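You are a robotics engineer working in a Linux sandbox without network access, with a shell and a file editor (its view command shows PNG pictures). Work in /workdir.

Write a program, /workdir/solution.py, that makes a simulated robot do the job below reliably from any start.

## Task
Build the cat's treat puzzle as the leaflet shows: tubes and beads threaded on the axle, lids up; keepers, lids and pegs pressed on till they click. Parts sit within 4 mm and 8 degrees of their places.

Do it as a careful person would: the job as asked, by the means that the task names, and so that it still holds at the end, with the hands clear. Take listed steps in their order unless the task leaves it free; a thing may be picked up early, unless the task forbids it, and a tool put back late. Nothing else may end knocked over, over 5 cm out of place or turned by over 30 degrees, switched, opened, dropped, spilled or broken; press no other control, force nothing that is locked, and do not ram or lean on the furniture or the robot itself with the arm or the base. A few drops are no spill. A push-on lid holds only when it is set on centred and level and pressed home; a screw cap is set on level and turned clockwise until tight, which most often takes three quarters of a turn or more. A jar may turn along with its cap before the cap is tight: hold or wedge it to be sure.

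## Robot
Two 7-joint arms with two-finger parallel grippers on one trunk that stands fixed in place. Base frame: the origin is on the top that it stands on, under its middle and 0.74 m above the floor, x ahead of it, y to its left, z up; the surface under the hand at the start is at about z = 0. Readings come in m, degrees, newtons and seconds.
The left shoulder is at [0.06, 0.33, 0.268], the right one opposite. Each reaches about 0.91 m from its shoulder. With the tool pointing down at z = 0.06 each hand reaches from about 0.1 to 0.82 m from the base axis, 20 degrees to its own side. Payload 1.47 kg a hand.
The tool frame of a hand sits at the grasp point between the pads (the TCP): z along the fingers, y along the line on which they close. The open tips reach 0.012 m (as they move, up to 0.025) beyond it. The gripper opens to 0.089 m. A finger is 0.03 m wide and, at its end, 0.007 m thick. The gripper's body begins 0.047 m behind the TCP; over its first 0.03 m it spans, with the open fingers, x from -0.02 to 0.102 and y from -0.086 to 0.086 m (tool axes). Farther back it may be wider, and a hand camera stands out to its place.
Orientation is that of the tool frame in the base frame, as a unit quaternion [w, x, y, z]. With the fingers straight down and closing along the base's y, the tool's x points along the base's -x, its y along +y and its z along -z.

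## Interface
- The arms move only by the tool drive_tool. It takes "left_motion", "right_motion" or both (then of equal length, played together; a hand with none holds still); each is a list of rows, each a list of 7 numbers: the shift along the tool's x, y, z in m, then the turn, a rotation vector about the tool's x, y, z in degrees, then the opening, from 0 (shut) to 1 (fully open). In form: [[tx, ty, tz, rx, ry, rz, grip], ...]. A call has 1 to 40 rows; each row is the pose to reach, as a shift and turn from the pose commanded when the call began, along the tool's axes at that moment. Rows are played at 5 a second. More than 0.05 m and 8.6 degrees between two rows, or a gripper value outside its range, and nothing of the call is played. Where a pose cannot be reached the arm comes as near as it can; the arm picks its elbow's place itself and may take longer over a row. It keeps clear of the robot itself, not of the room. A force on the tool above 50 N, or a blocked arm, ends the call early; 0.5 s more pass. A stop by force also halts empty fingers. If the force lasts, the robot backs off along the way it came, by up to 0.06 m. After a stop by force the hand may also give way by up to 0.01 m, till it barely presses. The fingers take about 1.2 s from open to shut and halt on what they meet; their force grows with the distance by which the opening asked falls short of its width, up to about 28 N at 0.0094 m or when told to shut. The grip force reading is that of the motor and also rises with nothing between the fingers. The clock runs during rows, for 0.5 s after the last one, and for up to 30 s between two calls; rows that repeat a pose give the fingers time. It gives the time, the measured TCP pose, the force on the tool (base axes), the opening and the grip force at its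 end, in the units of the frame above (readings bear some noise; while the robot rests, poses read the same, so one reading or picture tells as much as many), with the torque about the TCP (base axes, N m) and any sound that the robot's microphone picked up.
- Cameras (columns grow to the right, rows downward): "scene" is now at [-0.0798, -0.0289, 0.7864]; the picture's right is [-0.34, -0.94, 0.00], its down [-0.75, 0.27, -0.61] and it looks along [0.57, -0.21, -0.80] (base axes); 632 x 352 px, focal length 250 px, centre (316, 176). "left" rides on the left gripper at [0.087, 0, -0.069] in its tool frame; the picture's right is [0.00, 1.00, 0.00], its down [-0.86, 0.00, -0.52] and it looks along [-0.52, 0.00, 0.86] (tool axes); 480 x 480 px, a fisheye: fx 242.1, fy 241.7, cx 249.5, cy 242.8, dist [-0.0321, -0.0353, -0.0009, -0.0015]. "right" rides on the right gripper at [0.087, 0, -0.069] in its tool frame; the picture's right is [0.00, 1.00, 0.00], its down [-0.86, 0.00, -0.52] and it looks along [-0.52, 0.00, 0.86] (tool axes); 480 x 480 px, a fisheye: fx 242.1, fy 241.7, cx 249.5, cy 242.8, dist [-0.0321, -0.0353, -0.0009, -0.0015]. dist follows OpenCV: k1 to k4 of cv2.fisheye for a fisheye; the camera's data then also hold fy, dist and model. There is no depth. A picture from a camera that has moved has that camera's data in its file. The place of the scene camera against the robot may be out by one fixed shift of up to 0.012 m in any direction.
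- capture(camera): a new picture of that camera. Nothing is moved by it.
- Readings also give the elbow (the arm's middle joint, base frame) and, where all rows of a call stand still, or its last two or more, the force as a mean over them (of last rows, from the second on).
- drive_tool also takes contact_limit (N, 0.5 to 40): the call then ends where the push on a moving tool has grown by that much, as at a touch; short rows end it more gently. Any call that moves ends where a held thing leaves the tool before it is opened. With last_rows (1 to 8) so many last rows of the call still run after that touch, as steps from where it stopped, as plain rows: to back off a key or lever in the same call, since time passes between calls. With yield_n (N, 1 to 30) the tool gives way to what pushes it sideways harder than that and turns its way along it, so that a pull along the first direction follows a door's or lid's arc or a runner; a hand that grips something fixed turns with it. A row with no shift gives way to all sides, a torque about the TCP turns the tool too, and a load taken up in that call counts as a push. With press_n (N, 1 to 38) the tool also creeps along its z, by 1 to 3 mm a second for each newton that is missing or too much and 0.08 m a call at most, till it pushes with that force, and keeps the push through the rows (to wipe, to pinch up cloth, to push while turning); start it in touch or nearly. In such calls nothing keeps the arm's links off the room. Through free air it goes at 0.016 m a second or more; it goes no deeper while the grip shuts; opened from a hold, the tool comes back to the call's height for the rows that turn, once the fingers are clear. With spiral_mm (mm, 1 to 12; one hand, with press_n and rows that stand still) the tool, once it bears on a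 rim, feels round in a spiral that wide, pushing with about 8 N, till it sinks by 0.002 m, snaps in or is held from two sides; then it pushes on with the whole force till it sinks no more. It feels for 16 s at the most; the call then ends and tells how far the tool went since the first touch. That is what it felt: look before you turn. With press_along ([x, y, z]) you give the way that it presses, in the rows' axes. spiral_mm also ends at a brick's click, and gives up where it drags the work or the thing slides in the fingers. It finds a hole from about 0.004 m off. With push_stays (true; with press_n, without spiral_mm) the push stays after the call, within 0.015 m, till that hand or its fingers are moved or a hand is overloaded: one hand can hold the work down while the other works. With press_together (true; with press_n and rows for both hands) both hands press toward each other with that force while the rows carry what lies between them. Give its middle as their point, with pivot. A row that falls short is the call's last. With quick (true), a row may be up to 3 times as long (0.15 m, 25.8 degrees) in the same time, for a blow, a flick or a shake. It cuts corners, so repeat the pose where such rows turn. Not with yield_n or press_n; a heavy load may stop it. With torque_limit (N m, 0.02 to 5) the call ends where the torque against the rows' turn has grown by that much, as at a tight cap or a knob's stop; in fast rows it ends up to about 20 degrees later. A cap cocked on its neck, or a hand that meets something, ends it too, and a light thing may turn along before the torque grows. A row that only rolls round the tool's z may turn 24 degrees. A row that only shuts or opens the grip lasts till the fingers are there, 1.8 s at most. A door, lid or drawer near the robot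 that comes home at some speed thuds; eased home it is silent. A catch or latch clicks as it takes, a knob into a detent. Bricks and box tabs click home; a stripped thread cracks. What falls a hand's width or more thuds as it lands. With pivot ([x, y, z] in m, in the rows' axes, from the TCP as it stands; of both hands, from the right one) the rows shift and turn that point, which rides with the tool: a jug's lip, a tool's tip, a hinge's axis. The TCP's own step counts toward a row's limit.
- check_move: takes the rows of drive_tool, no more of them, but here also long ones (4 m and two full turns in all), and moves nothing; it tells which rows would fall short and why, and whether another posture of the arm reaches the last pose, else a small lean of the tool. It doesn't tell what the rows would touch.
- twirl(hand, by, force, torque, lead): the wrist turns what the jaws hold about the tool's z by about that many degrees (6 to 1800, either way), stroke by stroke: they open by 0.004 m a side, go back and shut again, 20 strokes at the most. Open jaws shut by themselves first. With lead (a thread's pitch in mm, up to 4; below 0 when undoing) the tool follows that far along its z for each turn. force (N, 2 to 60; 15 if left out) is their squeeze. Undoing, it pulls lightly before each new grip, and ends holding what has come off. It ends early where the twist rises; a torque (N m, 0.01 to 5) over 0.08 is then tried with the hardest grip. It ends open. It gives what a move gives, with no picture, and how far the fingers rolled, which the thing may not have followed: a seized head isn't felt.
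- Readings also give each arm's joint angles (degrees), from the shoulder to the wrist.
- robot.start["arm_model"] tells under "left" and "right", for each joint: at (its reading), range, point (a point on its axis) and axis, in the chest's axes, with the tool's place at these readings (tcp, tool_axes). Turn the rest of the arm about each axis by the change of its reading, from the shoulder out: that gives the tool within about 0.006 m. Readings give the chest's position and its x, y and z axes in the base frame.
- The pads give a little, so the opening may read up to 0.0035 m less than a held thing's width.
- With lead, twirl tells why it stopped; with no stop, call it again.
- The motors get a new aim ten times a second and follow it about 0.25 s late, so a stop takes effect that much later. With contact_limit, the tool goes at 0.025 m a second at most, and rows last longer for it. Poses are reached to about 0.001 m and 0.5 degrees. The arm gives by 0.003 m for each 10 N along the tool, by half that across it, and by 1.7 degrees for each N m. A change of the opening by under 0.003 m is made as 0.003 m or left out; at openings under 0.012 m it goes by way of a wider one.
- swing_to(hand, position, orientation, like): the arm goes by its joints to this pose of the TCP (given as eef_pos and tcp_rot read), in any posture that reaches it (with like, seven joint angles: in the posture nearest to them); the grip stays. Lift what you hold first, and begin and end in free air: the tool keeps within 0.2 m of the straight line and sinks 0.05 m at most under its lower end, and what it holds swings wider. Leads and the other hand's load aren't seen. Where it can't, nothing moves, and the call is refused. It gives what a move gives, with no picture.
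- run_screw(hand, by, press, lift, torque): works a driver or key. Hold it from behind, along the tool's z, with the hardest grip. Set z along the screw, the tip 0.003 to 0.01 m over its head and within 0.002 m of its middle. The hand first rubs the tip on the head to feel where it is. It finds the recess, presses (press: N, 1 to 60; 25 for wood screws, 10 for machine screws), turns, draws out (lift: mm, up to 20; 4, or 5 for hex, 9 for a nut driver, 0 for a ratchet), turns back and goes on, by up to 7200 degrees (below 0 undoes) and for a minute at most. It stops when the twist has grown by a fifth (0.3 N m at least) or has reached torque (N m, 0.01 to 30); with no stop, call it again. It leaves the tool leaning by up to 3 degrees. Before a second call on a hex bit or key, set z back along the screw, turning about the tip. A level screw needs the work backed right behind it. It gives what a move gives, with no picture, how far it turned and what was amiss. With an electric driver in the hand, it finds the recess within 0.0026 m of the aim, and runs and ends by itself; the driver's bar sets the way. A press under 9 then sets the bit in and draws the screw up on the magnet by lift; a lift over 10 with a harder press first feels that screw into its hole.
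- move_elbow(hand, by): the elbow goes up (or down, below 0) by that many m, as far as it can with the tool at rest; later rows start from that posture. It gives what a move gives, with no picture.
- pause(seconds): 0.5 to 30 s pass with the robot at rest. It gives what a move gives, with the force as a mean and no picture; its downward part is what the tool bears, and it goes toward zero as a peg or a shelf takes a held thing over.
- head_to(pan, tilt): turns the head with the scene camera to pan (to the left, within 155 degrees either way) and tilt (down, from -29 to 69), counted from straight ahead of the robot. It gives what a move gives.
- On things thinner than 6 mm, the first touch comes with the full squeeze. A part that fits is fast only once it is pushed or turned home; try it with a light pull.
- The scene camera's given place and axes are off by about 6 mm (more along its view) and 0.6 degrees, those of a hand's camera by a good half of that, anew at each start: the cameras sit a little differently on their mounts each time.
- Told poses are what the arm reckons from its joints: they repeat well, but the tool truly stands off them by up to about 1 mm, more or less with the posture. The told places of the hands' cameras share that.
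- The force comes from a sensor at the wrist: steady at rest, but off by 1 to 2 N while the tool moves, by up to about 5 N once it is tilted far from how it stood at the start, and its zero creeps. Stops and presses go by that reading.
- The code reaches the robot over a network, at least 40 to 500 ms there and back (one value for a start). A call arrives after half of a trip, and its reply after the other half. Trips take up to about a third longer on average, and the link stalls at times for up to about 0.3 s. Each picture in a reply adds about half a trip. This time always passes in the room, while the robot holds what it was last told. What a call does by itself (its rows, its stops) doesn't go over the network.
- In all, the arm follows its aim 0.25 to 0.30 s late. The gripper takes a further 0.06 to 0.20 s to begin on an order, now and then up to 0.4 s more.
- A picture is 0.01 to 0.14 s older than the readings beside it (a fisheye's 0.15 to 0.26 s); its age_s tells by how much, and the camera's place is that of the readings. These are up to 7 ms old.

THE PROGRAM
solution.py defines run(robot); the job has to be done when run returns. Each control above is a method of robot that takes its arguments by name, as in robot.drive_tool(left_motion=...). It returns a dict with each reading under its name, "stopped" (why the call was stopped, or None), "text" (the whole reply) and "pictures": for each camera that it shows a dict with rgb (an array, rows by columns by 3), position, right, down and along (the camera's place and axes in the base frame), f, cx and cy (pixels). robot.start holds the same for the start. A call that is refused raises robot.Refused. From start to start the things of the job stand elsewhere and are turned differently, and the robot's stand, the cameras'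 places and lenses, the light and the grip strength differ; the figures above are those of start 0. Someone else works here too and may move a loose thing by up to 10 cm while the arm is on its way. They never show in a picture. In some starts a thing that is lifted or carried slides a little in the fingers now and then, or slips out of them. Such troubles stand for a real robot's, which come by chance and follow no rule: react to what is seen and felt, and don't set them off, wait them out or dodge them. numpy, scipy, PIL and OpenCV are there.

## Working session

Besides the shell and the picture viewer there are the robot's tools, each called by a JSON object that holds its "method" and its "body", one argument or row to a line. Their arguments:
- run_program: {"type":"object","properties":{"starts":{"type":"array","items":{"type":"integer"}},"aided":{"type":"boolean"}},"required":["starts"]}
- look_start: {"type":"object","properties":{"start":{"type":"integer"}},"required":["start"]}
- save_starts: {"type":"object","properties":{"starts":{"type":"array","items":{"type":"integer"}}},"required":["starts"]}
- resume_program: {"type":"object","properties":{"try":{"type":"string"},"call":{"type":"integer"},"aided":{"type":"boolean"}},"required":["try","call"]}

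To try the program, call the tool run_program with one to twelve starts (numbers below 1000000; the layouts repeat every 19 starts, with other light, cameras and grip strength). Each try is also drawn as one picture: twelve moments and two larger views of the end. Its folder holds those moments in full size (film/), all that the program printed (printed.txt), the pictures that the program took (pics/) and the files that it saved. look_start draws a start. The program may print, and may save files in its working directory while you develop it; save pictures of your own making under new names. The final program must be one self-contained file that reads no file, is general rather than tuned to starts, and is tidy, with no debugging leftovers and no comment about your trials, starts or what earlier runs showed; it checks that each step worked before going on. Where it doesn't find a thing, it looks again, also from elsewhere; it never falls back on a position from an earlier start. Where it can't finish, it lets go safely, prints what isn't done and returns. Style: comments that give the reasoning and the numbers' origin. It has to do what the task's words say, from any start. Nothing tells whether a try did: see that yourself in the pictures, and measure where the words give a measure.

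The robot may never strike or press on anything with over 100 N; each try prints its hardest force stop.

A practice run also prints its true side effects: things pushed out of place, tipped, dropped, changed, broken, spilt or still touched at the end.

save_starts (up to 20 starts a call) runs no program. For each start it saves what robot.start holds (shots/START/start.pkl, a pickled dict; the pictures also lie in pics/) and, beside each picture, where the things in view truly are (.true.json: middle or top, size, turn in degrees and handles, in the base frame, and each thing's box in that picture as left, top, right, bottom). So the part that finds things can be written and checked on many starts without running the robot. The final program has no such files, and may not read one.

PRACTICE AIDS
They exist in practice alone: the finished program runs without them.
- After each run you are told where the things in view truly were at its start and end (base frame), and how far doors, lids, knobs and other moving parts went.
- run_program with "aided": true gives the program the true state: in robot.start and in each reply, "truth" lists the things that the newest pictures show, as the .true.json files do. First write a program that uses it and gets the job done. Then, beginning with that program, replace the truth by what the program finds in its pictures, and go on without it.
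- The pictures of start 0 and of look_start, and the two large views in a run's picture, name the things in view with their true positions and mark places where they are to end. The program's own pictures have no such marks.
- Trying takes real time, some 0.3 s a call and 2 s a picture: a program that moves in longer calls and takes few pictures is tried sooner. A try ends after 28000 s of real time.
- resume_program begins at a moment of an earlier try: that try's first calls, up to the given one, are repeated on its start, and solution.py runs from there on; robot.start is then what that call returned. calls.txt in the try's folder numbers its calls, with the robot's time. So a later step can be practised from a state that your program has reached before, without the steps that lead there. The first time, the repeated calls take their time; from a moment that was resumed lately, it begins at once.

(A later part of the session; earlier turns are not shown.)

```bash
cd /workdir/dev; cat motion.py
```

```text
# ---------------------------------------------------------------- the hands

FULL_OPENING = 0.0887
DOWN = np.diag([1.0, -1.0, -1.0])
# The hand camera's place and line of sight in the tool's frame; pitched by OVERHEAD it looks straight down.
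CAMERA, SIGHT, OVERHEAD = np.array([0.087, 0, -0.069]), unit(np.array([-0.52, 0, 0.855])), -31


class Mishap(Exception):
    """Something went wrong that another attempt may put right."""


def tool(p, yaw, pitch=0.0):
    """A hand pointing down, its camera side towards yaw; pitch leans the fingers away from the camera."""
    return Pose(p, turn(Z, yaw) @ turn(Y, pitch) @ DOWN)


def sighting(at, distance, R):
    """The hand, turned by R, with at in the middle of its camera's picture."""
    return Pose(at - R @ (SIGHT * distance + CAMERA), R)


def looking(at, distance, yaw, pitch=OVERHEAD):
    return sighting(at, distance, tool(at, yaw, pitch).R)


def heading(pose):
    """The yaw of tool(), read from the line on which the fingers close."""
    return np.degrees(np.arctan2(pose.R[0, 1], -pose.R[1, 1]))


def fingertips(opening):
    """The fingers' four end corners. They swing on links 55 mm long: 12 mm beyond the TCP when open, 24 when shut."""
    reach = np.sqrt(0.055 ** 2 - (opening / 2 - 0.0089) ** 2) - 0.030
    return np.array([(x, y * opening / 2, reach) for x in (-0.015, 0.015) for y in (-1, 1)])


def hand_shape(opening):
    """Body, fingers and knuckles in the tool's frame, a little larger than they look from the camera."""
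    inner, end = opening / 2 / MM + 1.2, fingertips(opening)[0, 2] / MM
    solids = [box((-25, 35), (-70, 70), (-75, -49))]
    for side in (-1, 1):
        solids.append(Solid([(x, side * (inner + y), end + z) for x in (-17, 17)
                             for y, z in ((0, 1), (7, 1), (12, -20), (15, -45), (0, -60))]))
        solids.append(Solid([(x, side * y, z) for x in (-19, 19)
                             for y, z in ((inner, end - 36), (inner + 18, end - 36), (inner + 42, -50), (5, -55))]))
    return solids


OPEN_FINGERS = Patch([box((-13.6, 15.3), (side * 44.35, side * 52), (-26, 10)) for side in (-1, 1)], darkness, lit=-10)
CAMERA_AND_WRIST = [box((35, 102), (-30, 30), (-110, -47)), box((-30, 35), (-55, 55), (-110, -75)),
                    lathe([(-240, 48), (-110, 48)])]


class Hand:
    def __init__(self, robot, side, rest):
        self.robot, self.side, self.rest = robot, side, rest
        self.model = robot.start["arm_model"][side]
        self.chest = np.array(robot.start["chest position"])
        self.shoulder = self.chest + self.model["point"][1]
        self.mount = np.zeros(6)
        self.load, self.in_hand, self.clicked = None, None, False
        self.read(robot.start)
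        self.opening = min(self.width, FULL_OPENING)
        self.aim = self.pose

    def read(self, reply):
        w, *xyz = reply[self.side + "_tcp_rot"]
        self.pose = Pose(reply[self.side + "_eef_pos"], Rotation.from_quat([*xyz, w]).as_matrix())
        self.force = np.array(reply[self.side + "_wrist_force"])
        self.width = reply[self.side + "_gripper_width"]
        self.elbow = np.array(reply[self.side + "_elbow"])
        # Passing over the shoulder can leave its first and third joints half a turn round, near the first one's stop.
        self.twisted = abs(reply[self.side + "_joint angles"][2]) > 80
        self.reply = reply
        self.clicked |= reply.get("heard") == "snap"
        if self.load:
            self.load.pose = self.pose * self.in_hand
            # The pads give by up to 3.5 mm, so only a narrower reading means that the part is gone.
            if self.width < self.load.part.width - 0.006 or "left the tool" in (reply["stopped"] or ""):
                lost, self.load = self.load, None
                lost.known = False
                raise Mishap(f"the {lost.part.name} slipped out of the fingers")
        return reply

    def shape(self, opening=None):
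        return hand_shape(opening or max(self.width, self.opening)) + CAMERA_AND_WRIST

    def overlap(self):
        """How far the load's top stands above the fingertips, and so how far it could slide without dropping."""
        return self.load.skin[:, 2].max() - (self.pose * fingertips(self.load.part.width))[:, 2].min()

    def calm(self):
        """The arm creeps on after a move, and a picture is up to 0.26 s older than the place it is given."""
        self.read(self.robot.pause(seconds=0.7))

    def picture(self):
        view = View(self.robot.capture(camera=self.side)["pictures"][self.side], self.pose, self.mount)
        view.screens.append((hand_shape(self.width), self.pose, [OPEN_FINGERS]))
        return view

    def kinematics(self, joints):
        """The tool's pose, and each joint's point and axis, at these joint angles."""
        chain, points, axes = Pose(self.chest), [], []
        for point, axis, by in zip(self.model["point"], self.model["axis"], joints - self.model["at"]):
            points.append(chain * point)
            axes.append(chain.R @ axis)
            spin = turn(unit(np.array(axis)), by)
            chain = chain * Pose(point - spin @ point, spin)
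        hand = Pose(self.model["tcp"], nearest_rotation(np.array(self.model["tool_axes"]).T))
        return chain * hand, np.array(points), np.array(axes)

    def elbow_up(self, goal):
        """Joint angles for goal with the elbow high (third joint straight), and how far they miss it."""
        joints = np.array([0.0, 10, 0, 90, 0, 80, 0])
        low, high = np.array(self.model["range"]).T
        moving = [0, 1, 3, 4, 5, 6]
        for _ in range(60):
            pose, points, axes = self.kinematics(joints)
            miss = np.r_[goal.p - pose.p, 0.3 * Rotation.from_matrix(goal.R @ pose.R.T).as_rotvec()]
            if np.linalg.norm(miss) < 1e-4:
                break
            rates = np.r_[np.cross(axes, pose.p - points).T, 0.3 * axes.T][:, moving]
            step = np.linalg.solve(rates.T @ rates + 2e-4 * np.eye(6), rates.T @ miss)
            joints[moving] += np.degrees(step) * min(1, 0.3 / abs(step).max())
            joints = np.clip(joints, low, high)
        return joints, np.linalg.norm(miss)

    def reaches(self, goal):
        """With 15 mm to spare, and short of the ends of the elbow's and the wrist's ranges."""
        joints, miss = self.elbow_up(goal.shifted(0.015 * unit((goal.p - self.shoulder) * (1, 1, 0))))
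        return miss < 5e-4 and joints[3] < 170 and abs(joints[6]) < 160

    def at_ease(self, goal):
        """In reach and with the wrist bent: to get past a straight wrist, the arm swings its elbow far down."""
        return self.reaches(goal) and self.elbow_up(goal)[0][5] > 10

    def nearest(self, pose):
        """pose, drawn towards the middle of the arm's range until it is in reach."""
        for _ in range(20):
            if self.reaches(pose):
                break
            pose = pose.shifted(0.02 * unit((self.shoulder + 0.4 * X - pose.p) * (1, 1, 0)))
        return pose

    def roll(self, pose):
        """The heading, counted from the direction in which the arm reaches out."""
        x, y, _ = pose.p - self.shoulder
        return wrap(heading(pose) - np.degrees(np.arctan2(y, x)))

    def bearing(self, pose):
        """The heading, counted so that it never jumps within the wrist's range."""
        x, y, _ = pose.p - self.shoulder
        return np.degrees(np.arctan2(y, x)) + self.roll(pose)

    def path(self, start, goal, step):
        """Poses on a straight line. The hand turns about the vertical, which keeps a load upright. Where its pitch
        changes anyway, it rolls about itself instead, which keeps the wrist from swinging out of reach."""
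        by = self.bearing(goal) - self.bearing(start)
        lean = Rotation.from_matrix(goal.R @ start.R.T @ turn(Z, -by)).as_rotvec(degrees=True)
        if np.linalg.norm(lean) < 10:
            def turned(k):
                return turn(Z, by * (k - 1)) @ turn(lean, k) @ turn(Z, by) @ start.R
        else:
            lean = Rotation.from_matrix(goal.R @ turn(Z, by) @ start.R.T).as_rotvec(degrees=True)

            def turned(k):
                return turn(lean, k) @ start.R @ turn(Z, -by * k)
        swept = Rotation.from_matrix([turned(k + 0.01) @ turned(k).T for k in (0, 0.5, 1)]).magnitude().max() / 0.01
        count = int(max(1, np.ceil(np.linalg.norm(goal.p - start.p) / step), np.ceil(np.degrees(swept) / 8)))
        return [Pose(start.p + (goal.p - start.p) * k, turned(k)) for k in np.arange(1, count + 1) / count]

    def drive(self, poses, **options):
        rows = [self.aim.inverse() * pose for pose in poses]
        rows = [[*row.p, *Rotation.from_matrix(row.R).as_rotvec(degrees=True), self.opening / FULL_OPENING] for row in rows]
        self.aim = poses[-1]
        return self.read(self.robot.drive_tool(**{self.side + "_motion": np.array(rows).tolist()}, **options))

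    def follow(self, stations, step=None, **feeling):
        """Through free air; returns whether the hand got to the last of the stations."""
        step = step or (0.03 if self.load else 0.045)
        poses = [self.pose]
        for station in stations:
            poses += self.path(poses[-1], station, step)
        self.aim = self.pose
        for first in range(1, len(poses), 40):
            if self.drive(poses[first:first + 40], **feeling)["stopped"]:
                if feeling:
                    return False
                raise Mishap(f"the {self.side} arm was stopped on its way")
        return self.is_at(stations[-1], 0.006)

    def is_at(self, goal, within):
        """A turn counts by how far it moves the wrist, 0.12 m away."""
        miss = self.pose.inverse() * goal
        return max(np.linalg.norm(miss.p), 0.12 * Rotation.from_matrix(miss.R).magnitude()) < within

    def move(self, *goals, step=None):
        """Each goal is held for a row, so that no corner is cut."""
        if not self.follow([goal for goal in goals for _ in range(2)], step):
            raise Mishap(f"the {self.side} arm fell short")

    def touch(self, goal, step=0.003):
        """Slowly towards goal. Returns how far short of it the hand met something."""
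        self.aim = self.pose
        way = unit(goal.p - self.pose.p)
        self.drive(self.path(self.pose, goal, max(step, np.linalg.norm(goal.p - self.pose.p) / 38)) + [goal], contact_limit=4)
        self.aim = self.pose
        return (goal.p - self.pose.p) @ way

    def steer(self, aim):
        """A step in touch with something, where the arm stays behind its aim. The last rows give a mean force."""
        self.drive(self.path(self.aim, aim, 0.004) + [aim] * 2)

    def grip(self, opening):
        self.opening = opening
        self.drive([self.aim] * 2)

    def swing(self, goal):
        x, y, z, w = Rotation.from_matrix(goal.R).as_quat()
        self.read(self.robot.swing_to(hand=self.side, position=goal.p.tolist(), orientation=[w, x, y, z],
                                      like=self.elbow_up(goal)[0].tolist()))
        self.aim = self.pose

    def straighten(self):
        """Back to the posture with the elbow high. The hand strays on the way, so this is done well above everything."""
        x, y, z = self.pose.p
        high = self.nearest(Pose((max(x, 0.48), y, 0.33), self.pose.R))
        self.follow([self.pose.shifted(max(0.3 - z, 0) * Z), high])
        self.swing(high)

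    def raise_elbow(self):
        """Left to itself the elbow sinks sideways, which makes the arm soft and brings it near the easel."""
        sunk = self.kinematics(self.elbow_up(self.pose)[0])[1][3, 2] - self.elbow[2]
        if sunk > 0.02:
            self.read(self.robot.move_elbow(hand=self.side, by=float(sunk)))
```

```bash
cd /workdir/dev; sed -n 1,420p job.py
```

```text
# ---------------------------------------------------------------- the job

# Places on the base (mm), by the leaflet. The base's x runs along the axle, from the orange tube to the purple one.
SOCKET, AXLE_HEIGHT, TUBE_PITCH = np.array([115.5, 50, 15]) * MM, 0.125, 0.076
STUDS = np.array([(-120, -68, 15), (-72, -36, 15), (-24, -68, 15), (24, -36, 15)]) * MM
RING = np.array([100, -52, 15]) * MM
# Where the hands search: the middle of the top, and its right and left thirds with the parts that lie there.
MIDDLE = np.array([0.53, -0.2, PLATE_TOP])
RIGHT_SIDE, RIGHT_KIT = np.array([0.54, -0.56, MAT]), [UPRIGHT] * 2 + [KEEPER] * 2 + [PEG] * 4 + [BEAD] * 2 + [CUP]
LEFT_SIDE, LEFT_KIT = np.array([0.55, 0.13, MAT]), [AXLE, PURPLE, GREEN, ORANGE] + [LID] * 3
# Bare wood that both hands reach, between the left mat and the robot.
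BARE = np.array([0.29, 0.18, TOP])
TOUR = [np.array([x, y, MAT]) for x in (0.48, 0.66) for y in (-0.6, -0.33, -0.06, 0.2)] + [BARE]
# Distance, yaw and pitch of the views of the base from which each camera's mount is worked out.
CALIBRATION = {"right": [(0.28, 0, -25), (0.25, 90, -15), (0.2, 45, 15), (0.25, -80, -15), (0.18, 0, -20)],
               "left": [(0.28, 0, -20), (0.28, 80, 0), (0.2, 20, -10), (0.27, -100, -31), (0.25, -50, -35)]}
# Offsets in steps for feeling round an opening that was missed: the aim itself, then two rings.
FEEL = np.array([(0, 0)] + [(r * np.cos(a), r * np.sin(a)) for r in (1, 2) for a in np.arange(6 * r) * np.pi / (3 * r)])


class Thing:
    """One of the kit's parts. home is where it was first found, seat its place on the base once it is there."""

    def __init__(self, part, pose):
        self.part, self.pose, self.known = part, pose, False
        self.home = self.seat = self.taken_from = None

    @property
    def skin(self):
        return self.pose * self.part.skin

    def holds(self, towards, pitches=None):
        """The hand's poses for taking it, in its own frame: first those at the first pitch and a heading near towards."""
        pitches = pitches or self.part.pitches
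        options = sorted((abs(wrap(self.pose.yaw + yaw - towards)) + 4 * abs(pitch - pitches[0]), yaw, pitch)
                         for yaw in range(0, 360, min(self.part.period, 180) or 15) for pitch in pitches)
        return [self.part.hold(yaw, pitch) for _, yaw, pitch in options]


class Job:
    def __init__(self, robot):
        self.left = Hand(robot, "left", tool((0.42, 0.52, 0.3), 0))
        self.right = Hand(robot, "right", tool((0.48, -0.52, 0.28), 0))
        self.base = Thing(BASE, Pose(MIDDLE))
        self.kit = [Thing(part, Pose(RIGHT_SIDE)) for part in RIGHT_KIT] + [Thing(part, Pose(LEFT_SIDE)) for part in LEFT_KIT]
        self.train = Thing(TRAIN, Pose(BARE))
        self.kit.append(self.train)
        self.threaded, self.tube_places = [], {}
        self.axle = self.loose(AXLE)[0]
        self.bench, self.spots = None, []
        # The left corner of the easel's foot; until it is measured, as far out as it could be.
        self.easel = 0.37, 0.06

    def loose(self, part):
        return [thing for thing in self.kit if thing.part.kind is part and not thing.seat and thing not in self.threaded]

    def other(self, hand):
        return self.left if hand is self.right else self.right

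    def free_hands(self, thing):
        """The empty hands, the one nearer to thing first."""
        return sorted((hand for hand in (self.right, self.left) if not hand.load),
                      key=lambda hand: np.linalg.norm(hand.shoulder - thing.pose.p))

    # ------------------------------------------------------------ getting about

    def clutter(self, hand, without):
        """Points on the known things and their stands, on the other hand if it has to stay,
        and on the leaflet's easel and the basin that stand before the robot."""
        other = self.other(hand)
        # The easel leans back by 25 degrees and may stand askew by 7.
        points = [[(min(self.easel[0] + 0.12 * along, 0.37) - 0.46 * z, self.easel[1] - along, z)
                   for along in np.arange(0, 0.52, 0.02) for z in np.arange(0, 0.29, 0.02)],
                  [(0.36, y, 0.1) for y in np.arange(-0.76, -0.44, 0.02)]]
        points += [thing.skin for thing in [self.base] + self.kit if thing.known and thing is not without]
        points += [thing.home * solid.skin for thing in self.kit if thing.home for solid in STANDS.get(thing.part.kind, ())]
        points += [other.pose * solid.skin for solid in other.shape() if other.load]
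        return np.vstack(points)

    def workable(self, p):
        return (0.05 if p[1] > self.easel[1] + 0.02 else self.easel[0] - 0.01) < p[0] < 0.85

    @staticmethod
    def clearance(solids, poses, points):
        near = [pose.inverse() * points[np.linalg.norm(points - pose.p, axis=1) < 0.28] for pose in poses]
        near = np.vstack(near + [[(1, 1, 1)]])
        return min(solid.distance(near).min() for solid in solids)

    def route(self, hand, goal, clear=0.015):
        """Stations on the way to goal, clear above all that lies under it. A load is kept low, so that it can't fall
        far: its way bends round what is tall, and the hand turns early or late. An empty hand goes straight,
        and higher than any part could be that was moved meanwhile."""
        start, load = hand.pose, hand.load
        chord = (goal.p - start.p) * (1, 1, 0)
        turns = [pose.R for pose in [start] + hand.path(start, goal, np.inf)]
        strides = int(np.linalg.norm(chord) / (0.027 if load else 0.04)) + 1
        count = strides + len(turns) - 1 if load else max(strides + 1, len(turns))
        line, lane = np.linspace(start.p, goal.p, count), 0.01 * np.cross(Z, unit(chord + 1e-9))
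        held = hand.in_hand * load.part.skin if load else np.zeros((1, 3))
        body = thinned(np.vstack([solid.skin for solid in hand.shape()] + [held]), 0.01)
        relief = Relief(self.clutter(hand, load), PLATE_TOP)

        def lowest(places, R):
            return relief.depth(places[..., None, :] * (1, 1, 0) + body @ R.T).max(-1) + clear

        def risk(places, R):
            """How far it would fall. Being over another part, or near the top's far edge or the easel, adds to that."""
            beneath = relief.depth(places * (1, 1, 0) + R @ held.mean(0) * (1, 1, 0))
            return lowest(places, R) + (held @ R[2]).min() + 2 * beneath + 2 * np.maximum(abs(places[:, 0] - 0.53) - 0.12, 0)

        def stations(offsets, turned):
            places = line + np.convolve(offsets, (0.25, 0.5, 0.25), "full")[1:-1, None] * lane
            places[[0, -1]] = start.p, goal.p
            z = np.array([lowest(p, R) for p, R in zip(places, turned)])
            z = np.maximum(z, np.r_[start.p[2], np.zeros(count - 2), goal.p[2]] if load else np.maximum(line[:, 2], 0.18))
            # It climbs at 45 degrees and is up a stride early, as the arm cuts corners.
            gone = np.cumsum(np.linalg.norm(np.diff(places[:, :2], axis=0, prepend=places[:1, :2]), axis=1))
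            z = (z - np.maximum(abs(gone - gone[:, None]) - 0.03, 0)).max(1)
            return [Pose([*p[:2], height], R) for p, height, R in zip(places, z, turned)]
        options = [(np.inf, np.zeros(count), [turns[k] for k in np.linspace(0.5, len(turns) - 0.5, count).astype(int)])]
        for lead in np.unique(np.linspace(0, strides - 1, 5).astype(int)) if load else ():
            turned = [turns[k] for k in np.clip(np.arange(count) - lead, 0, len(turns) - 1)]
            lanes = np.arange(-22, 23)[:, None] * lane
            offsets, cost = cheapest_lanes(np.array([risk(p + lanes, R) for p, R in zip(line, turned)]))
            options.append((cost, offsets, turned))
        for _, offsets, turned in sorted(options, key=lambda option: option[0]):
            way = stations(offsets, turned)
            if all(hand.at_ease(pose) for pose in way[2:-2:3]):
                break
        return [hand.nearest(pose) for pose in way[:1] + way + way[-1:]]

    def carry(self, hand, goal):
        """Slowly and by feel, since a load that slides down in the fingers would be dragged through what lies below.
        After a touch the load is looked at, and goes on higher. Returns the goal, put right for any slide."""
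        place = goal * hand.in_hand
        for clear in 0.015, 0.025, 0.04, 0.06:
            goal = self.holding(hand, place)
            if hand.follow(self.route(hand, goal, clear) + [goal] * 2, contact_limit=4):
                return goal
            self.check_load(hand, self.look(hand))
        raise Mishap(f"the {hand.load.part.name} doesn't get to its place")

    def travel(self, hand, goal):
        other = self.other(hand)
        if not other.load and goal is not hand.rest and np.linalg.norm(other.pose.p - other.rest.p) > 0.02:
            self.travel(other, other.rest)
        if hand.twisted and not hand.load:
            hand.straighten()
        if len(hand.path(hand.pose.shifted((goal.p - hand.pose.p) * Z), goal, 0.02)) > 1:
            if hand.load:
                goal = self.carry(hand, goal)
            elif not hand.follow(self.route(hand, goal)) or hand.twisted:
                hand.straighten()
                if not hand.follow(self.route(hand, goal)):
                    raise Mishap(f"the {hand.side} arm fell short")
        if not hand.is_at(goal, 0.002):
            hand.move(goal)
        hand.raise_elbow()

    def look(self, hand, pose=None):
        if pose:
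            self.travel(hand, pose)
        hand.calm()
        view = hand.picture()
        view.screens += [(thing.part.solids, thing.pose, thing.part.patches) for thing in self.kit
                         if thing.known and np.linalg.norm((thing.pose.p - view.eye.p)[:2]) < 0.25]
        return view

    def overlook(self, hand, at, distance):
        """A view from as nearly straight above as the wrist allows, with the fingers wide open and so out of the
        picture's middle. A hand with a load stays turned as it is, or the tubes could slide off the axle."""
        at = np.array([max(at[0], 0.4 if at[1] < self.easel[1] + 0.08 else 0.28), at[1], at[2]])
        x, y, _ = at - hand.shoulder
        if hand.load:
            pose = hand.nearest(sighting(at, distance, hand.pose.R))
        else:
            poses = [hand.nearest(looking(at, distance, np.degrees(np.arctan2(y, x)), pitch)) for pitch in (OVERHEAD, -20, -10)]
            pose, hand.opening = next(filter(hand.at_ease, poses), poses[-1]), FULL_OPENING
        points = self.clutter(hand, hand.load)
        while pose.p[2] < 0.3 and self.clearance(hand.shape(), [pose], points) < 0.02:
            pose = hand.nearest(pose.shifted(0.02 * Z))
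        return self.look(hand, pose)

    # ------------------------------------------------------------ finding things

    def seek_base(self, hand):
        """Its outline can't tell which way round it stands; its sockets are on the side of the robot."""
        shapes = [standing((0, 0, TOP), yaw) for yaw in range(0, 180, 6)]
        for aside, distance in ((0, 0.34), (0.06 * X, 0.38), (0.1 * Y, 0.38), (-0.1 * Y, 0.38)):
            view = self.overlook(hand, self.base.pose.p + aside, distance)
            for guess in search(BASE.patches[0], [view], self.base.pose.p, 0.2, shapes, 2):
                pose, match = refine(BASE.patches, [view], guess, (20, 20, 5, 0, 0, 8), reaches=(12, 5, 2))
                if match > 0.6:
                    return self.put_base(pose)
        raise Mishap("the base is not to be seen")

    def put_base(self, pose):
        self.base.pose, self.base.known = standing([*pose.p[:2], TOP], pose.yaw), True
        for thing in self.kit:
            if thing.seat:
                thing.pose = self.base.pose * thing.seat

    def check_base(self, hand, view):
        """Bring the base's place up to date. Returns how far it has moved."""
        before = self.base.pose
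        pose, match = refine(BASE.patches, [view], before, (5, 5, 0, 0, 0, 3))
        if match < 0.65:
            self.seek_base(hand)
            return np.inf
        self.put_base(pose)
        return np.linalg.norm(self.base.pose * SOCKET - before * SOCKET)

    def calibrate(self, hand):
        """The camera sits some 4 mm and 0.4 degrees off its told place; only the true one makes all views agree."""
        self.seek_base(hand)
        at = self.base.pose.p + PLATE_TOP * Z + (0.05 * Y if hand is self.left else 0)
        views = [self.look(hand, hand.nearest(looking(at, *sight))) for sight in CALIBRATION[hand.side]]

        def arrange(u):
            hand.mount[:] = u[:6] * np.repeat([0.004, 0.007], 3)
            pose = self.base.pose.nudged(np.r_[u[6:9] * (0.01, 0.01, 0.001), 0, 0, u[9] * 0.05])
            return [(BASE.patches[0], view, pose) for view in views] + [(OPEN_FINGERS, view, view.hand) for view in views]
        u, _ = fit(arrange, 10, (14, 8, 4, 2))
        pose = arrange(u)[0][2]
        if min(refine(BASE.patches, [view], pose, (0.1, 0, 0, 0, 0, 0), reaches=(2,))[1] for view in views) < 0.5:
            hand.mount[:] = 0
            raise Mishap("the views of the base don't agree")
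        self.put_base(pose)

    def identify(self, thing, views, around, radius, attitudes):
        """Take thing to be the best fit whose place no other thing takes up. A hole or hollow
        that is seen as well counts for more than a bare outline that fits a little better."""
        others = [other for other in self.kit if other.known and other is not thing]
        count = 3 + sum(other.part.kind is thing.part.kind for other in others)

        def vacant(part, pose):
            core = pose * (0.7 * part.skin + 0.3 * part.skin.mean(0))
            return all(self.clearance(other.part.solids, [other.pose], core) > 0 for other in others)
        fits = [(match + 0.1 * len(part.patches), part, pose)
                for part in attitudes for pose, match in part.find(views, around, radius, count)
                if match > 0.7 and self.workable(pose.p) and vacant(part, pose)]
        thing.known = bool(fits)
        if fits:
            _, thing.part, thing.pose = max(fits, key=lambda fitted: fitted[0])
            thing.home = thing.home or thing.pose

    def survey(self, hand, around, things):
        """Find the things in pairs of views from above; as long as one is missing, from other sides and then all
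        over the top. One that was found before has since been moved or dropped, and may have fallen over."""
        tour = sorted(TOUR, key=lambda middle: np.linalg.norm(middle - around))
        pairs = [(around, Y), (around, X), *((middle, X + Y) for middle in tour), (around, X - Y)]
        for middle, way in pairs:
            missing = [thing for thing in things if not thing.known]
            if missing:
                views = [self.overlook(hand, middle + side * 0.06 * unit(way), 0.33) for side in (-1, 1)]
            for thing in missing:
                self.identify(thing, views, middle, 0.24, thing.part.kind.attitudes if thing.home else [thing.part])
        missing = [thing.part.name for thing in things if not thing.known]
        if missing:
            raise Mishap("not found: " + ", ".join(missing))

    def examine(self, thing):
        """Which way up it rests shows only from close by."""
        at, thing.known = np.r_[thing.pose.p[:2], MAT], True
        views = [self.overlook(self.free_hands(thing)[0], at + side * 0.05 * Y, 0.21) for side in (-1, 1)]
        for view in views:
            view.screens = [screen for screen in view.screens if screen[1] is not thing.pose]
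        self.identify(thing, views, at, 0.03, thing.part.kind.attitudes)
        if not thing.known:
            raise Mishap(f"the {thing.part.name} is not where it seemed to be")
        return views

    def find_again(self, first):
        """What moved it may have moved the loose things around it as well, and those would be in the fingers' way."""
        lost = [] if first.known else [first]
        for thing in lost:
            self.survey(self.free_hands(thing)[0], np.r_[thing.pose.p[:2], MAT], [thing])
            views = self.examine(thing)
            for other in self.kit:
                near = other.known and other.pose.p[2] < 0.02 and np.linalg.norm(other.pose.p - thing.pose.p) < 0.15
                if near and other not in lost + self.threaded + [self.axle] and not other.seat:
                    pose, match = max((other.part.check(view, other.pose) for view in views), key=lambda fitted: fitted[1])
                    if match < 0.5 or np.linalg.norm(pose.p - other.pose.p) > 0.004:
                        other.known = False
                        lost.append(other)

    def lay_out_bench(self):
        """The line on which the axle is threaded: its tip at the bench's origin, the rest along x. It runs aslant,
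        so that the right wrist stays in front of the easel, and leaves room for the last tube at the top's left edge."""
        view = self.overlook(self.left, BARE, 0.36)
        steps, lanes = np.arange(0, 0.3, 0.002), np.arange(-0.04, 0.041, 0.01)

        def bare(way):
            places = BARE + steps[:, None] * way + lanes[:, None, None] * np.cross(Z, way)
            return np.median(steps[np.argmax(WOOD(view.sample(view.project(places))) < 0.5, axis=1)])
        left, right, ahead = bare(Y), bare(-Y), bare(X)
        if left + right < 0.33 or ahead < 0.05:
            raise Mishap("no room to thread the axle")
        self.bench = standing(BARE + (min(ahead - 0.085, 0.05), left - 0.19, 0), 100)
        end = BARE[1] - right
        foot = np.array([[(x, end - y, TOP) for x in np.arange(0.38, 0.28, -0.002)] for y in (0.01, 0.02, 0.03)])
        white = np.median(whiteness(view.sample(view.project(foot))), 0)
        self.easel = foot[0, np.argmax(white > white.max() - 0.7), 0] + 0.003, end + 0.005
        # Level places for setting a part down: on the bench, and wherever one stood at first.
        self.spots = [self.bench * (x, y, 0) for x in np.arange(-0.06, 0.13, 0.03) for y in (0, 0.03)]
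        self.spots += [thing.home.p for thing in self.kit if thing.home and thing.part not in STANDS]

    # ------------------------------------------------------------ taking and leaving

    def room(self, hand, pose, opening, width, points):
        """How much room the hand has on its way down to pose, and as it closes. A pose that the arm can't take
        at ease has none to spare, and so is a last resort."""
        if not (hand.reaches(pose) and hand.reaches(pose.shifted(0.12 * Z))):
            return -np.inf
        return min(self.clearance(hand.shape(opening), [pose.shifted(z * Z) for z in (0, 0.02, 0.04, 0.06)], points),
                   self.clearance(hand_shape(width), [pose], points) + 0.002, np.inf if hand.at_ease(pose) else 0)

    def grasp(self, hand, thing, holds):
        """Room, hold and opening: the first of the holds that has 3 mm of room, or else the one with the most."""
        points, plans = self.clutter(hand, thing), []
        for hold in holds:
            for opening in thing.part.width + np.array([0.018, 0.009]):
                plans.append((self.room(hand, thing.pose * hold, opening, thing.part.width, points), hold, opening))
                if plans[-1][0] > 0.003:
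                    return plans[-1]
        return max(plans, key=lambda plan: plan[0])

    def pick(self, hand, thing, holds):
        """Hover over thing and look, until it is seen where the hand is about to take it; then close on it."""
        part = thing.part
        for _ in range(3):
            room, hold, hand.opening = self.grasp(hand, thing, holds)
            if room == -np.inf:
                break
            pose = thing.pose * hold
            rise = thing.skin[:, 2].max() + 0.03 - (pose * fingertips(part.width))[:, 2].min()
            seen, match = part.check(self.look(hand, pose.shifted(rise * Z)), thing.pose)
            if match < 0.55:
                break
            moved, thing.pose = np.linalg.norm(seen.p - thing.pose.p), seen
            if moved < 0.008:
                return self.close_on(hand, thing, seen * hold)
        thing.known = False
        raise Mishap(f"the {part.name} is not where it seemed to be, or out of reach")

    def close_on(self, hand, thing, pose):
        part, opening = thing.part, hand.opening
        thing.known = False
        hand.move(pose.shifted((hand.pose.p[2] - pose.p[2] - 0.015) * Z))
        if hand.touch(pose, step=0.005) > 0.003:
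            raise Mishap(f"the fingers met something on the way down to the {part.name}")
        hand.grip(0)
        if abs(hand.width - part.width) > 0.004:
            hand.grip(opening)
            raise Mishap(f"the fingers didn't close on the {part.name}")
        # The fingers centre the part between them and square it up.
        yaw = heading(hand.pose)
        if part.period == 360 and abs(wrap(thing.pose.yaw - yaw)) > 90:
            yaw += 180
        held = hand.pose.inverse() * standing(thing.pose.p, yaw)
        hand.load, hand.in_hand, hand.clicked = thing, Pose(held.p * (1, 0, 1), held.R), False
        thing.known = True
        if not thing.seat:
            thing.taken_from = hand.pose * hand.in_hand

    def take_by(self, hand, thing, holds):
        """Pick thing up by one of the holds. If none is free, it is first moved, by whichever hand gets at it."""
        if self.grasp(hand, thing, holds)[0] < 0.003:
            for carrier in self.free_hands(thing):
                plain = thing.holds(0, (0, -15, -30, -40))
                if self.grasp(carrier, thing, plain)[0] > 0.003:
                    self.pick(carrier, thing, plain)
                    self.set_down(carrier, self.free_spot(carrier, (hand, holds[0])))
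                    break
        self.pick(hand, thing, holds)

    def stand_up(self, thing):
        """Find thing if it is lost, and if it has fallen over, bring it back on its foot by quarter turns.
        Lying, its ends may look alike, so the look afterwards may well find it on its head."""
        self.find_again(thing)
        for _ in range(6):
            part, hand = thing.part, self.free_hands(thing)[0]
            if not part.righted:
                return
            self.take_by(hand, thing, part.turning_holds())
            thing.part, hand.in_hand = part.righted, hand.in_hand * part.tip
            thing.taken_from = self.free_spot(hand)
            self.set_down(hand, thing.taken_from)
            if not thing.part.righted:
                self.examine(thing)
        raise Mishap(f"the {thing.part.name} doesn't stay on its foot")

    def take(self, hand, thing, towards, pitches=None):
        self.stand_up(thing)
        self.take_by(hand, thing, thing.holds(towards, pitches))

    def check_load(self, hand, view):
        """A load may slide down in the fingers; believe it where that fits the picture clearly better.
        A tall one that fits nowhere hangs askew, perhaps as low as can be, and has to be stood on level ground."""
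        load, overlap = hand.load, hand.overlap()
        frame = standing(hand.pose.p, heading(hand.pose))
        fits = [refine(load.part.patches, [view], load.pose.shifted(-drop * Z), (0.3, 0.3, 0.5, 0, 0.5, 0), frame, (3, 2))
                for drop in np.arange(0, max(overlap, 0.001), 0.002)]
        pose, match = max(fits, key=lambda fitted: fitted[1])
        if match < max(0.3, 0.1 + 1.1 * fits[0][1]):
            pose, match = load.pose, fits[0][1]
        askew = match < 0.3 and overlap > 0.035
        load.pose = load.pose.shifted((0.008 - overlap) * Z) if askew else pose
        hand.in_hand = hand.pose.inverse() * load.pose
        if askew:
            load.taken_from = self.free_spot(hand)
            raise Mishap(f"the {load.part.name} hangs askew in the fingers")

    def holding(self, hand, pose):
        """The hand's pose that puts its load at pose."""
        return pose * hand.in_hand.inverse()

    def let_go(self, hand, spare=0.018):
```

```bash
cd /workdir/dev; sed -n 421,900p job.py
```

```text
        width, rise, hand.load = hand.load.part.width, hand.overlap() + 0.03, None
        hand.grip(width + spare)
        hand.move(hand.pose.shifted(rise * Z), step=0.02)

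    def set_down(self, hand, pose):
        """By feel, since the load may hang higher or lower in the fingers than it is taken to."""
        self.travel(hand, self.holding(hand, pose).shifted(0.04 * Z))
        hand.touch(self.holding(hand, pose).shifted(-0.05 * Z))
        hand.load.pose = Pose([*hand.load.pose.p[:2], pose.p[2]], pose.R)
        self.let_go(hand)

    def free_spot(self, hand, *takers):
        """The nearest place with 15 mm of room for the load, for the hand that sets it down,
        and for the takers: (hand, hold) pairs that are to pick it up there."""
        thing, users = hand.load, [(hand, hand.in_hand.inverse()), *takers]
        points, width = self.clutter(hand, thing), thing.part.width
        best = -np.inf, thing.taken_from
        for spot in sorted(self.spots, key=lambda spot: np.linalg.norm(spot - thing.pose.p)):
            poses = [standing(spot, yaw) for yaw in range(0, 360, 20)]
            for pose in sorted(poses, key=lambda pose: sum(abs(user.roll(pose * hold)) ** 2 for user, hold in users)):
                room = self.clearance(thing.part.solids, [pose, pose.shifted(0.04 * Z)], points)
                for user, hold in users:
                    if room > best[0]:
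                        room = min(room, self.room(user, pose * hold, width + 0.018, width, points))
                if room > 0.015:
                    return pose
                best = max(best, (room, pose), key=lambda option: option[0])
        return best[1]

    # ------------------------------------------------------------ fitting parts to the base

    def carry_over(self, seat, gap):
        """Bring the right hand's load to gap above its seat, wherever the base is by then."""
        hand = self.right
        for _ in range(4):
            self.travel(hand, self.holding(hand, self.base.pose * seat).shifted((gap + 0.03) * Z))
            view = self.look(hand)
            self.check_load(hand, view)
            if self.check_base(hand, view) < 0.005:
                return
        raise Mishap("the base's place stays in doubt")

    def above(self, seat):
        return self.right.load.pose.p[2] - (self.base.pose * seat).p[2]

    def lower(self, seat, gap, snug):
        """Put the load into its seat, whose rim is gap higher. It is in once it gets within snug,
        which in a deep seat allows for a slide in the fingers that doesn't show."""
        hand = self.right
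        self.carry_over(seat, gap)
        for offset in FEEL[:7]:
            aim = self.holding(hand, self.base.pose * seat).shifted(np.r_[offset * 0.0018, 0])
            # The arm overshoots by half a millimetre the way it goes, so the last stages all go straight down.
            hand.move(aim.shifted((gap + 0.02) * Z), step=0.01)
            hand.touch(aim.shifted(-0.006 * Z), step=0.0025)
            if self.above(seat) > snug:
                self.check_load(hand, self.look(hand))
            if snug < self.above(seat) < gap - 0.004:
                self.press(9, self.above(seat))
            if self.above(seat) < snug:
                return
            hand.move(hand.pose.shifted((gap + 0.004 - self.above(seat)) * Z), step=0.005)
        raise Mishap(f"the {hand.load.part.name} doesn't go in")

    def press(self, force, depth):
        """Push down until a click, at most with this force and this far."""
        hand = self.right
        start, idle = hand.pose, hand.force
        inward = unit((hand.shoulder - start.p) * (1, 1, 0))
        for _ in range(18):
            push, sunk = hand.force - idle, start.p[2] - hand.pose.p[2]
            if hand.clicked or push[2] > force or sunk > depth or hand.reply["stopped"] and push[2] > 15:
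                break
            # Under load the arm gives outwards by 0.4 of what it gives upwards; what is left is steered out.
            astray = 0.6 * (start.p - hand.pose.p) + 0.12 * MM * push
            lean = Rotation.from_matrix(start.R @ hand.pose.R.T).as_rotvec(degrees=True)
            shift = astray * (1, 1, 0) + 0.0022 * (0.35 * inward * (push[2] > 2) - Z)
            hand.steer(Pose(hand.aim.p + shift, turn(lean, 0.6) @ hand.aim.R))
        hand.steer(hand.pose)

    def click_home(self, thing, seat, gap, snug):
        """Set the load on its seat and press it till it clicks: in the grip as far as friction holds, then with
        shut fingers. One that doesn't click sits askew, and is taken off again."""
        hand = self.right
        self.lower(seat, gap, snug)
        self.press(37, self.above(seat) + 0.001)
        self.settle(thing, seat)
        if not hand.clicked:
            hand.grip(0)
            top = tool(thing.pose.p + (thing.part.height + fingertips(0)[0, 2]) * Z, heading(hand.pose))
            hand.move(top.shifted((snug + 0.012) * Z), step=0.01)
            hand.touch(top.shifted(-0.002 * Z), step=0.002)
            self.press(42, snug + 0.003)
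            hand.move(top.shifted(0.04 * Z), step=0.02)
        if not hand.clicked:
            try:
                self.pick(hand, thing, thing.holds(heading(hand.pose), (0,)))
            finally:
                thing.seat = None
            raise Mishap(f"the {thing.part.name} didn't click")

    def settle(self, thing, seat):
        thing.seat, thing.pose = seat, self.base.pose * seat
        self.let_go(self.right, spare=0.014)

    def confirm(self, thing):
        view = self.look(self.right)
        self.check_base(self.right, view)
        pose, match = thing.part.check(view, thing.pose)
        if match < 0.4 or np.linalg.norm(pose.p - thing.pose.p) > 0.004:
            thing.seat, thing.known = None, False
            raise Mishap(f"the {thing.part.name} doesn't sit in its place")

    def pocket_side(self, thing):
        """+1 if the upright's pocket opens towards its y. From above, the pocket is at least
        a third darker than its back wall; where neither side is, the upright stands on its head."""
        pose = self.right.nearest(looking(thing.pose.p + UPRIGHT.height * Z, 0.16, wrap(thing.pose.yaw, 180)))
        view = self.look(self.right, pose)
        pose, match = UPRIGHT.check(view, thing.pose)
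        thing.known = match > 0.55
        if not thing.known:
            raise Mishap("the upright is not where it seemed to be")
        thing.pose = pose
        line = np.array([(x, y, 128) for x in range(-3, 4) for y in np.arange(4.5, 8, 0.5)]) * MM
        shade = [darkness(view.sample(view.project(pose * (line * (1, side, 1))))).mean() for side in (1, -1)]
        if abs(shade[0] - shade[1]) < 0.2:
            thing.part, thing.pose = UPENDED, standing(pose.p, pose.yaw + 90)
            raise Mishap("the upright stands on its head")
        return 1 if shade[0] > shade[1] else -1

    def fit_upright(self):
        thing = max(self.loose(UPRIGHT), key=lambda thing: thing.home.p[0])
        self.stand_up(thing)
        thing.pose = standing(thing.pose.p, wrap(thing.pose.yaw, 180))
        # It goes in with its y along the base's x, so one with the pocket towards y belongs at the base's -x end.
        end = -self.pocket_side(thing)
        if any(other.part is UPRIGHT and other.seat and other.seat.p[0] * end > 0 for other in self.kit):
            end, thing.pose = -end, standing(thing.pose.p, thing.pose.yaw + 180)
        self.take_by(self.right, thing, [UPRIGHT.hold(0, pitch) for pitch in UPRIGHT.pitches])
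        seat = standing(SOCKET * (end, 1, 1), -90)
        self.lower(seat, 0.026, 0.01)
        self.settle(thing, seat)
        self.confirm(thing)

    def fit_keeper(self, end):
        thing = self.loose(KEEPER)[0]
        self.take(self.right, thing, 90)
        self.click_home(thing, standing(SOCKET * (end, 1, 0) + 0.1363 * Z), 0.007, 0.004)

    def fit_lid(self, part):
        thing = min(self.loose(LID), key=lambda thing: np.linalg.norm(thing.pose.p - self.right.shoulder))
        self.take(self.right, thing, 90, pitches=(0,))
        self.click_home(thing, self.train.seat.shifted((self.tube_places[part], 0, 0.0814)), 0.007, 0.004)

    def fit_peg(self, stud):
        thing = self.loose(PEG)[0]
        self.take(self.right, thing, 0)
        self.click_home(thing, standing(stud, -90), 0.01, 0.0085)

    def fit_cup(self):
        thing = self.loose(CUP)[0]
        self.take(self.right, thing, 0)
        seat = standing(RING, -90)
        self.lower(seat, 0.007, 0.003)
        self.settle(thing, seat)
        self.confirm(thing)

    # ------------------------------------------------------------ threading

    def axle_tip(self):
        return self.axle.pose * AXLE_TIP

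    def sight_axle(self):
        """From either side of the bench's line, measure the last part on the axle, and the axle itself,
        which can only slide and swivel in the left hand's grip."""
        if not self.left.load:
            raise Mishap("the left hand has lost the axle")
        tip = self.axle_tip()
        views = [self.look(self.right, looking(tip * (-0.04, side, 0), 0.19, self.bench.yaw)) for side in (0.03, -0.07)]
        for thing in self.threaded[-1:]:
            # A bead hangs on the axle and rides along with it, so it is looked for further on as well.
            pose, match = max((refine(thing.part.patches, views, thing.pose.shifted(slid * tip.R[:, 0]),
                                      (4, 4, 0, 0, 0, 6), reaches=(9, 4, 2)) for slid in (0, -0.016, -0.033, 0.016)),
                              key=lambda fitted: fitted[1])
            if match < 0.35:
                raise Mishap(f"the {thing.part.name} is not to be seen on the axle")
            thing.pose, thing.known = pose, True
        pose, match = refine(AXLE.patches, views, self.axle.pose, (4, 0.5, 0.3, 0, 0.6, 1),
                             Pose(self.left.pose.p, tip.R), reaches=(12, 6, 3, 2))
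        if match < 0.5:
            raise Mishap("the axle's tip is not to be seen")
        self.axle.pose, self.left.in_hand = pose, self.left.pose.inverse() * pose

    def cradle_axle(self):
        """Only from its cradles can the axle be taken by its very end, so one that lies elsewhere is laid back first."""
        axle = self.axle
        self.survey(self.left, axle.pose.p, [axle])
        ends = axle.home.inverse() * axle.pose * np.array([(-0.07, 0, 0), (0.07, 0, 0)])
        if abs(ends[:, 1]).max() > 0.004 or abs(ends[:, 0].mean()) > 0.03:
            axle.part = STRAY_AXLE
            self.pick(self.left, axle, axle.holds(0))
            self.set_down(self.left, axle.home.shifted(AXLE.line - STRAY_AXLE.line))
        axle.part, axle.pose = AXLE, standing([*axle.pose.p[:2], MAT], axle.pose.yaw)

    def present_axle(self):
        """The left hand holds the axle by its last 24 mm, just above the tubes' bores. Its tip starts 2 mm higher,
        since it droops in the grip until it rests in the first tube."""
        left, line = self.left, self.bench * Pose(HUB + 0.0026 * Z, turn(Y, 0.5)) * AXLE_TIP.inverse()
        if not left.load:
            self.cradle_axle()
            self.pick(left, self.axle, self.axle.holds(0))
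            left.move(left.pose.shifted(0.03 * Z), step=0.008)
        self.travel(left, self.holding(left, line))
        self.sight_axle()
        left.move(self.holding(left, line), step=0.003)

    def thread(self, free):
        """Push the right hand's load on until free of the axle shows behind it."""
        hand, thing, tip = self.right, self.right.load, self.axle_tip()
        bore, length = BORES[thing.part]
        way, rise = tip.R[:, 0], tip.R[2, 0]

        def at(depth, offset=(0, 0)):
            """The hand's pose with the load's front this far on."""
            middle = tip * (depth - length / 2, *offset)
            middle[2] = max(tip.p[2] + offset[1] + rise * max(depth - length / 2, 0), bore.p[2] + 0.0003)
            return self.holding(hand, standing(middle, tip.yaw) * bore.inverse())
        self.travel(hand, at(-0.018))
        self.check_load(hand, self.look(hand))
        hand.move(at(-0.011), step=0.003)
        hand.move(at(-0.004), step=0.003)
        idle = hand.force
        # Pressing and sliding at once would drag the tip along, so each try is a straight peck.
        for offset in FEEL * 0.0018:
            hand.steer(at(-0.003, offset))
            for depth in (0.002, 0.0045, 0.007):
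                hand.steer(at(depth, offset))
                blocked = (idle - hand.force) @ way > 3
                if blocked:
                    hand.steer(at(-0.003, offset))
                    break
            if not blocked:
                break
        else:
            raise Mishap(f"the {thing.part.name} doesn't go on the axle")
        for depth in np.linspace(0.007, length + free, int((length + free) / 0.008) + 1)[1:]:
            push = tip.R.T @ (hand.force - idle)
            if push[0] < -10:
                break
            offset = offset + 0.25 * MM * push[1:]
            hand.steer(at(depth, offset))
        hand.steer(hand.pose)
        self.let_go(hand, spare=0.012)
        self.threaded.append(thing)
        # It has shoved the others along.
        front = -np.inf
        for ahead in self.threaded[::-1]:
            bore, length = BORES[ahead.part]
            back = (tip.inverse() * (ahead.pose * bore.p))[0] - length / 2
            ahead.pose = ahead.pose.shifted(max(0, front - back) * self.bench.R[:, 0])
            front = max(front, back) + length
        if thing.part in TUBES:
            thing.pose = standing([*thing.pose.p[:2], TOP], tip.yaw)

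    def thread_tube(self, part, free):
        """The tube is first stood on the bench, in line with the axle and 22 mm short of its tip."""
        thing, ready = self.loose(part)[0], self.bench * Pose((-0.05, 0, 0))
        self.stand_up(thing)
        if np.linalg.norm(thing.pose.p - ready.p) > 0.012 or abs(wrap(thing.pose.yaw - ready.yaw, 180)) > 15:
            hand = self.right if self.left.load else self.left
            self.take(hand, thing, ready.yaw, (0, -15, -30, -40))
            self.set_down(hand, ready)
        if not self.threaded:
            self.present_axle()
        self.sight_axle()
        self.pick(self.right, thing, thing.holds(ready.yaw, (-20,))[:1])
        self.right.move(self.right.pose.shifted(0.002 * Z))
        self.thread(free)

    def thread_bead(self):
        """Taken with the hand leaning by 45 degrees one way and held leaning the other way, its bore lies level."""
        thing = self.loose(BEAD)[0]
        self.sight_axle()
        self.find_again(thing)
        self.take(self.right, thing, self.bench.yaw - (180 if thing.part is BEAD else 0))
        self.thread(0.026)

    def advance_axle(self):
        """Push the axle 33 mm further through its parts, to make room for the last tube."""
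        self.bench = self.bench * Pose((-0.033, 0, 0))
        self.left.move(self.left.pose.shifted(-0.033 * self.bench.R[:, 0]), step=0.003)

    def centre_axle(self):
        """The parts take 206 of the axle's 235 mm. The right hand holds them back while the left one
        shifts its grip and pushes the axle on until 14.5 mm stand out at either end."""
        left, last, along = self.left, self.threaded[-1], self.bench.R[:, 0]

        def lacking():
            return 0.0145 + 0.028 - (self.axle_tip().inverse() * last.pose.p)[0]
        self.pick(self.right, last, last.holds(self.bench.yaw, (-20,))[:1])
        by, left.load = lacking(), None
        left.grip(0.02)
        left.move(left.pose.shifted(max(by, 0) * along), step=0.004)
        left.grip(0)
        left.load, left.in_hand = self.axle, left.pose.inverse() * self.axle.pose
        left.move(left.pose.shifted(-by * along), step=0.003)
        self.let_go(self.right, spare=0.012)
        self.sight_axle()
        if abs(lacking()) > 0.002:
            raise Mishap("the axle doesn't stand out evenly")

    def free_axle(self):
        """From here on the axle and its parts count as one."""
        left, away = self.left, 0.015 * self.bench.R[:, 0]
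        self.train.pose = self.train.home = standing([*self.axle.pose.p[:2], TOP], self.axle_tip().yaw)
        self.train.known = True
        for thing in self.threaded + [self.axle]:
            thing.known = False
        left.load = None
        left.grip(0.03)
        left.move(left.pose.shifted(away), left.pose.shifted(away + 0.1 * Z), step=0.02)

    def hang_axle(self):
        seat = Pose(SOCKET[1] * Y + (AXLE_HEIGHT - 0.0005) * Z - HUB)
        self.take(self.right, self.train, self.bench.yaw)
        # The tubes hang 64 mm below the axle, so the base is first checked while they are still above the uprights.
        self.carry_over(seat, 0.07)
        self.lower(seat, 0.024, 0.01)
        self.settle(self.train, seat)
        self.confirm(self.train)

    def space_tubes(self):
        """Measure where the tubes hang, and slide the one that is furthest from its place until all are within 2 mm."""
        hand, train = self.right, self.train
        for _ in range(5):
            view = self.look(hand, looking(train.pose * (HUB - 0.03 * Y), 0.2, self.base.pose.yaw - 90))
            self.check_base(hand, view)
            for (part, place), patch in zip(TUBES.items(), TRAIN.patches):
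                pose, match = refine([patch], [view], train.pose, (4, 0.5, 0.5, 3, 0, 0), train.pose * Pose(HUB))
                if match < 0.4:
                    raise Mishap(f"the {part.name} is not to be seen on the axle")
                self.tube_places[part] = 0.075 * place + (train.pose.inverse() * (pose * HUB))[0]
            part = max(TUBES, key=lambda part: abs(TUBES[part] * TUBE_PITCH - self.tube_places[part]))
            by = TUBES[part] * TUBE_PITCH - self.tube_places[part]
            if abs(by) < 0.002:
                return
            thing = Thing(part, train.pose * Pose(self.tube_places[part] * X))
            grasp, hand.opening = tool(thing.pose.p + 0.075 * Z, self.base.pose.yaw), 0.058
            self.travel(hand, grasp.shifted(0.06 * Z))
            self.close_on(hand, thing, grasp)
            hand.steer(hand.aim.shifted(by * self.base.pose.R[:, 0]))
            self.let_go(hand)
        raise Mishap("the tubes don't stay in their places")

    # ------------------------------------------------------------ the leaflet's steps

    def put_back(self, hand):
        """Take the hand clear of what it was doing. What it has to set down for that is looked at afresh."""
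        thing = hand.load
        if thing is self.axle and self.threaded:
            # Pushed on until its middle lies between the tubes, it stays balanced on them.
            middle = np.mean([tube.pose.p for tube in self.threaded if tube.part in TUBES], 0)
            hand.move(hand.pose.shifted(self.bench.R[:, 0] * ((middle - thing.pose.p) @ self.bench.R[:, 0])), step=0.004)
            return self.free_axle()
        if thing in self.threaded:
            return self.let_go(hand, spare=0.012)
        if hand.pose.p[2] < 0.22:
            hand.follow([hand.pose.shifted(0.05 * Z)], step=0.01)
        if thing:
            self.set_down(hand, thing.taken_from)
            thing.known = False

    def retire(self):
        for hand in self.right, self.left:
            self.put_back(hand)
            self.travel(hand, hand.rest)

    def attempt(self, step, *args):
        """Whether the step worked within six goes. Each starts with empty hands, but for the axle being threaded."""
        for again in range(6):
            try:
                for hand in (self.right, self.left) if again else ():
                    if not (hand.load and hand.load.part is AXLE):
                        self.put_back(hand)
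                step(*args)
                return True
            except (Mishap, self.right.robot.Refused) as mishap:
                print(f"{step.__name__}: {mishap}")
        return False

    def set_out(self, hand, around, things):
        if not hand.mount.any():
            self.calibrate(hand)
        self.survey(hand, around, things)

    def steps(self):
        """The work in the leaflet's order. The axle is threaded from the purple end, so that orange ends up at its tip."""
        return [("finding the parts on the right", self.set_out, self.right, RIGHT_SIDE, self.kit[:len(RIGHT_KIT)]),
                ("finding the parts on the left", self.set_out, self.left, LEFT_SIDE, self.kit[len(RIGHT_KIT):-1]),
                ("finding room to thread", self.lay_out_bench),
                ("first upright", self.fit_upright),
                ("second upright", self.fit_upright),
                ("purple tube", self.thread_tube, PURPLE, 0.045),
                ("first bead", self.thread_bead),
                ("green tube", self.thread_tube, GREEN, 0.045),
                ("second bead", self.thread_bead),
                ("pushing the axle on", self.advance_axle),
                ("orange tube", self.thread_tube, ORANGE, 0.003),
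                ("centring the axle", self.centre_axle),
                ("letting go of the axle", self.free_axle),
                ("hanging the axle", self.hang_axle),
                ("spacing the tubes", self.space_tubes),
                ("first keeper", self.fit_keeper, -1),
                ("second keeper", self.fit_keeper, 1),
                *((f"lid on the {part.name}", self.fit_lid, part) for part in (ORANGE, GREEN, PURPLE)),
                *((f"peg {number}", self.fit_peg, stud) for number, stud in enumerate(STUDS, 1)),
                ("cup", self.fit_cup)]


def run(robot):
    job = Job(robot)
    for hand in job.left, job.right:
        job.attempt(hand.swing, hand.rest)
    steps = job.steps()
    while steps and job.attempt(*steps[0][1:]):
        steps.pop(0)
    if not job.attempt(job.retire):
        print("The hands are not clear.")
    print("Not done: " + ", ".join(step[0] for step in steps) if steps else "The puzzle is built.")
```

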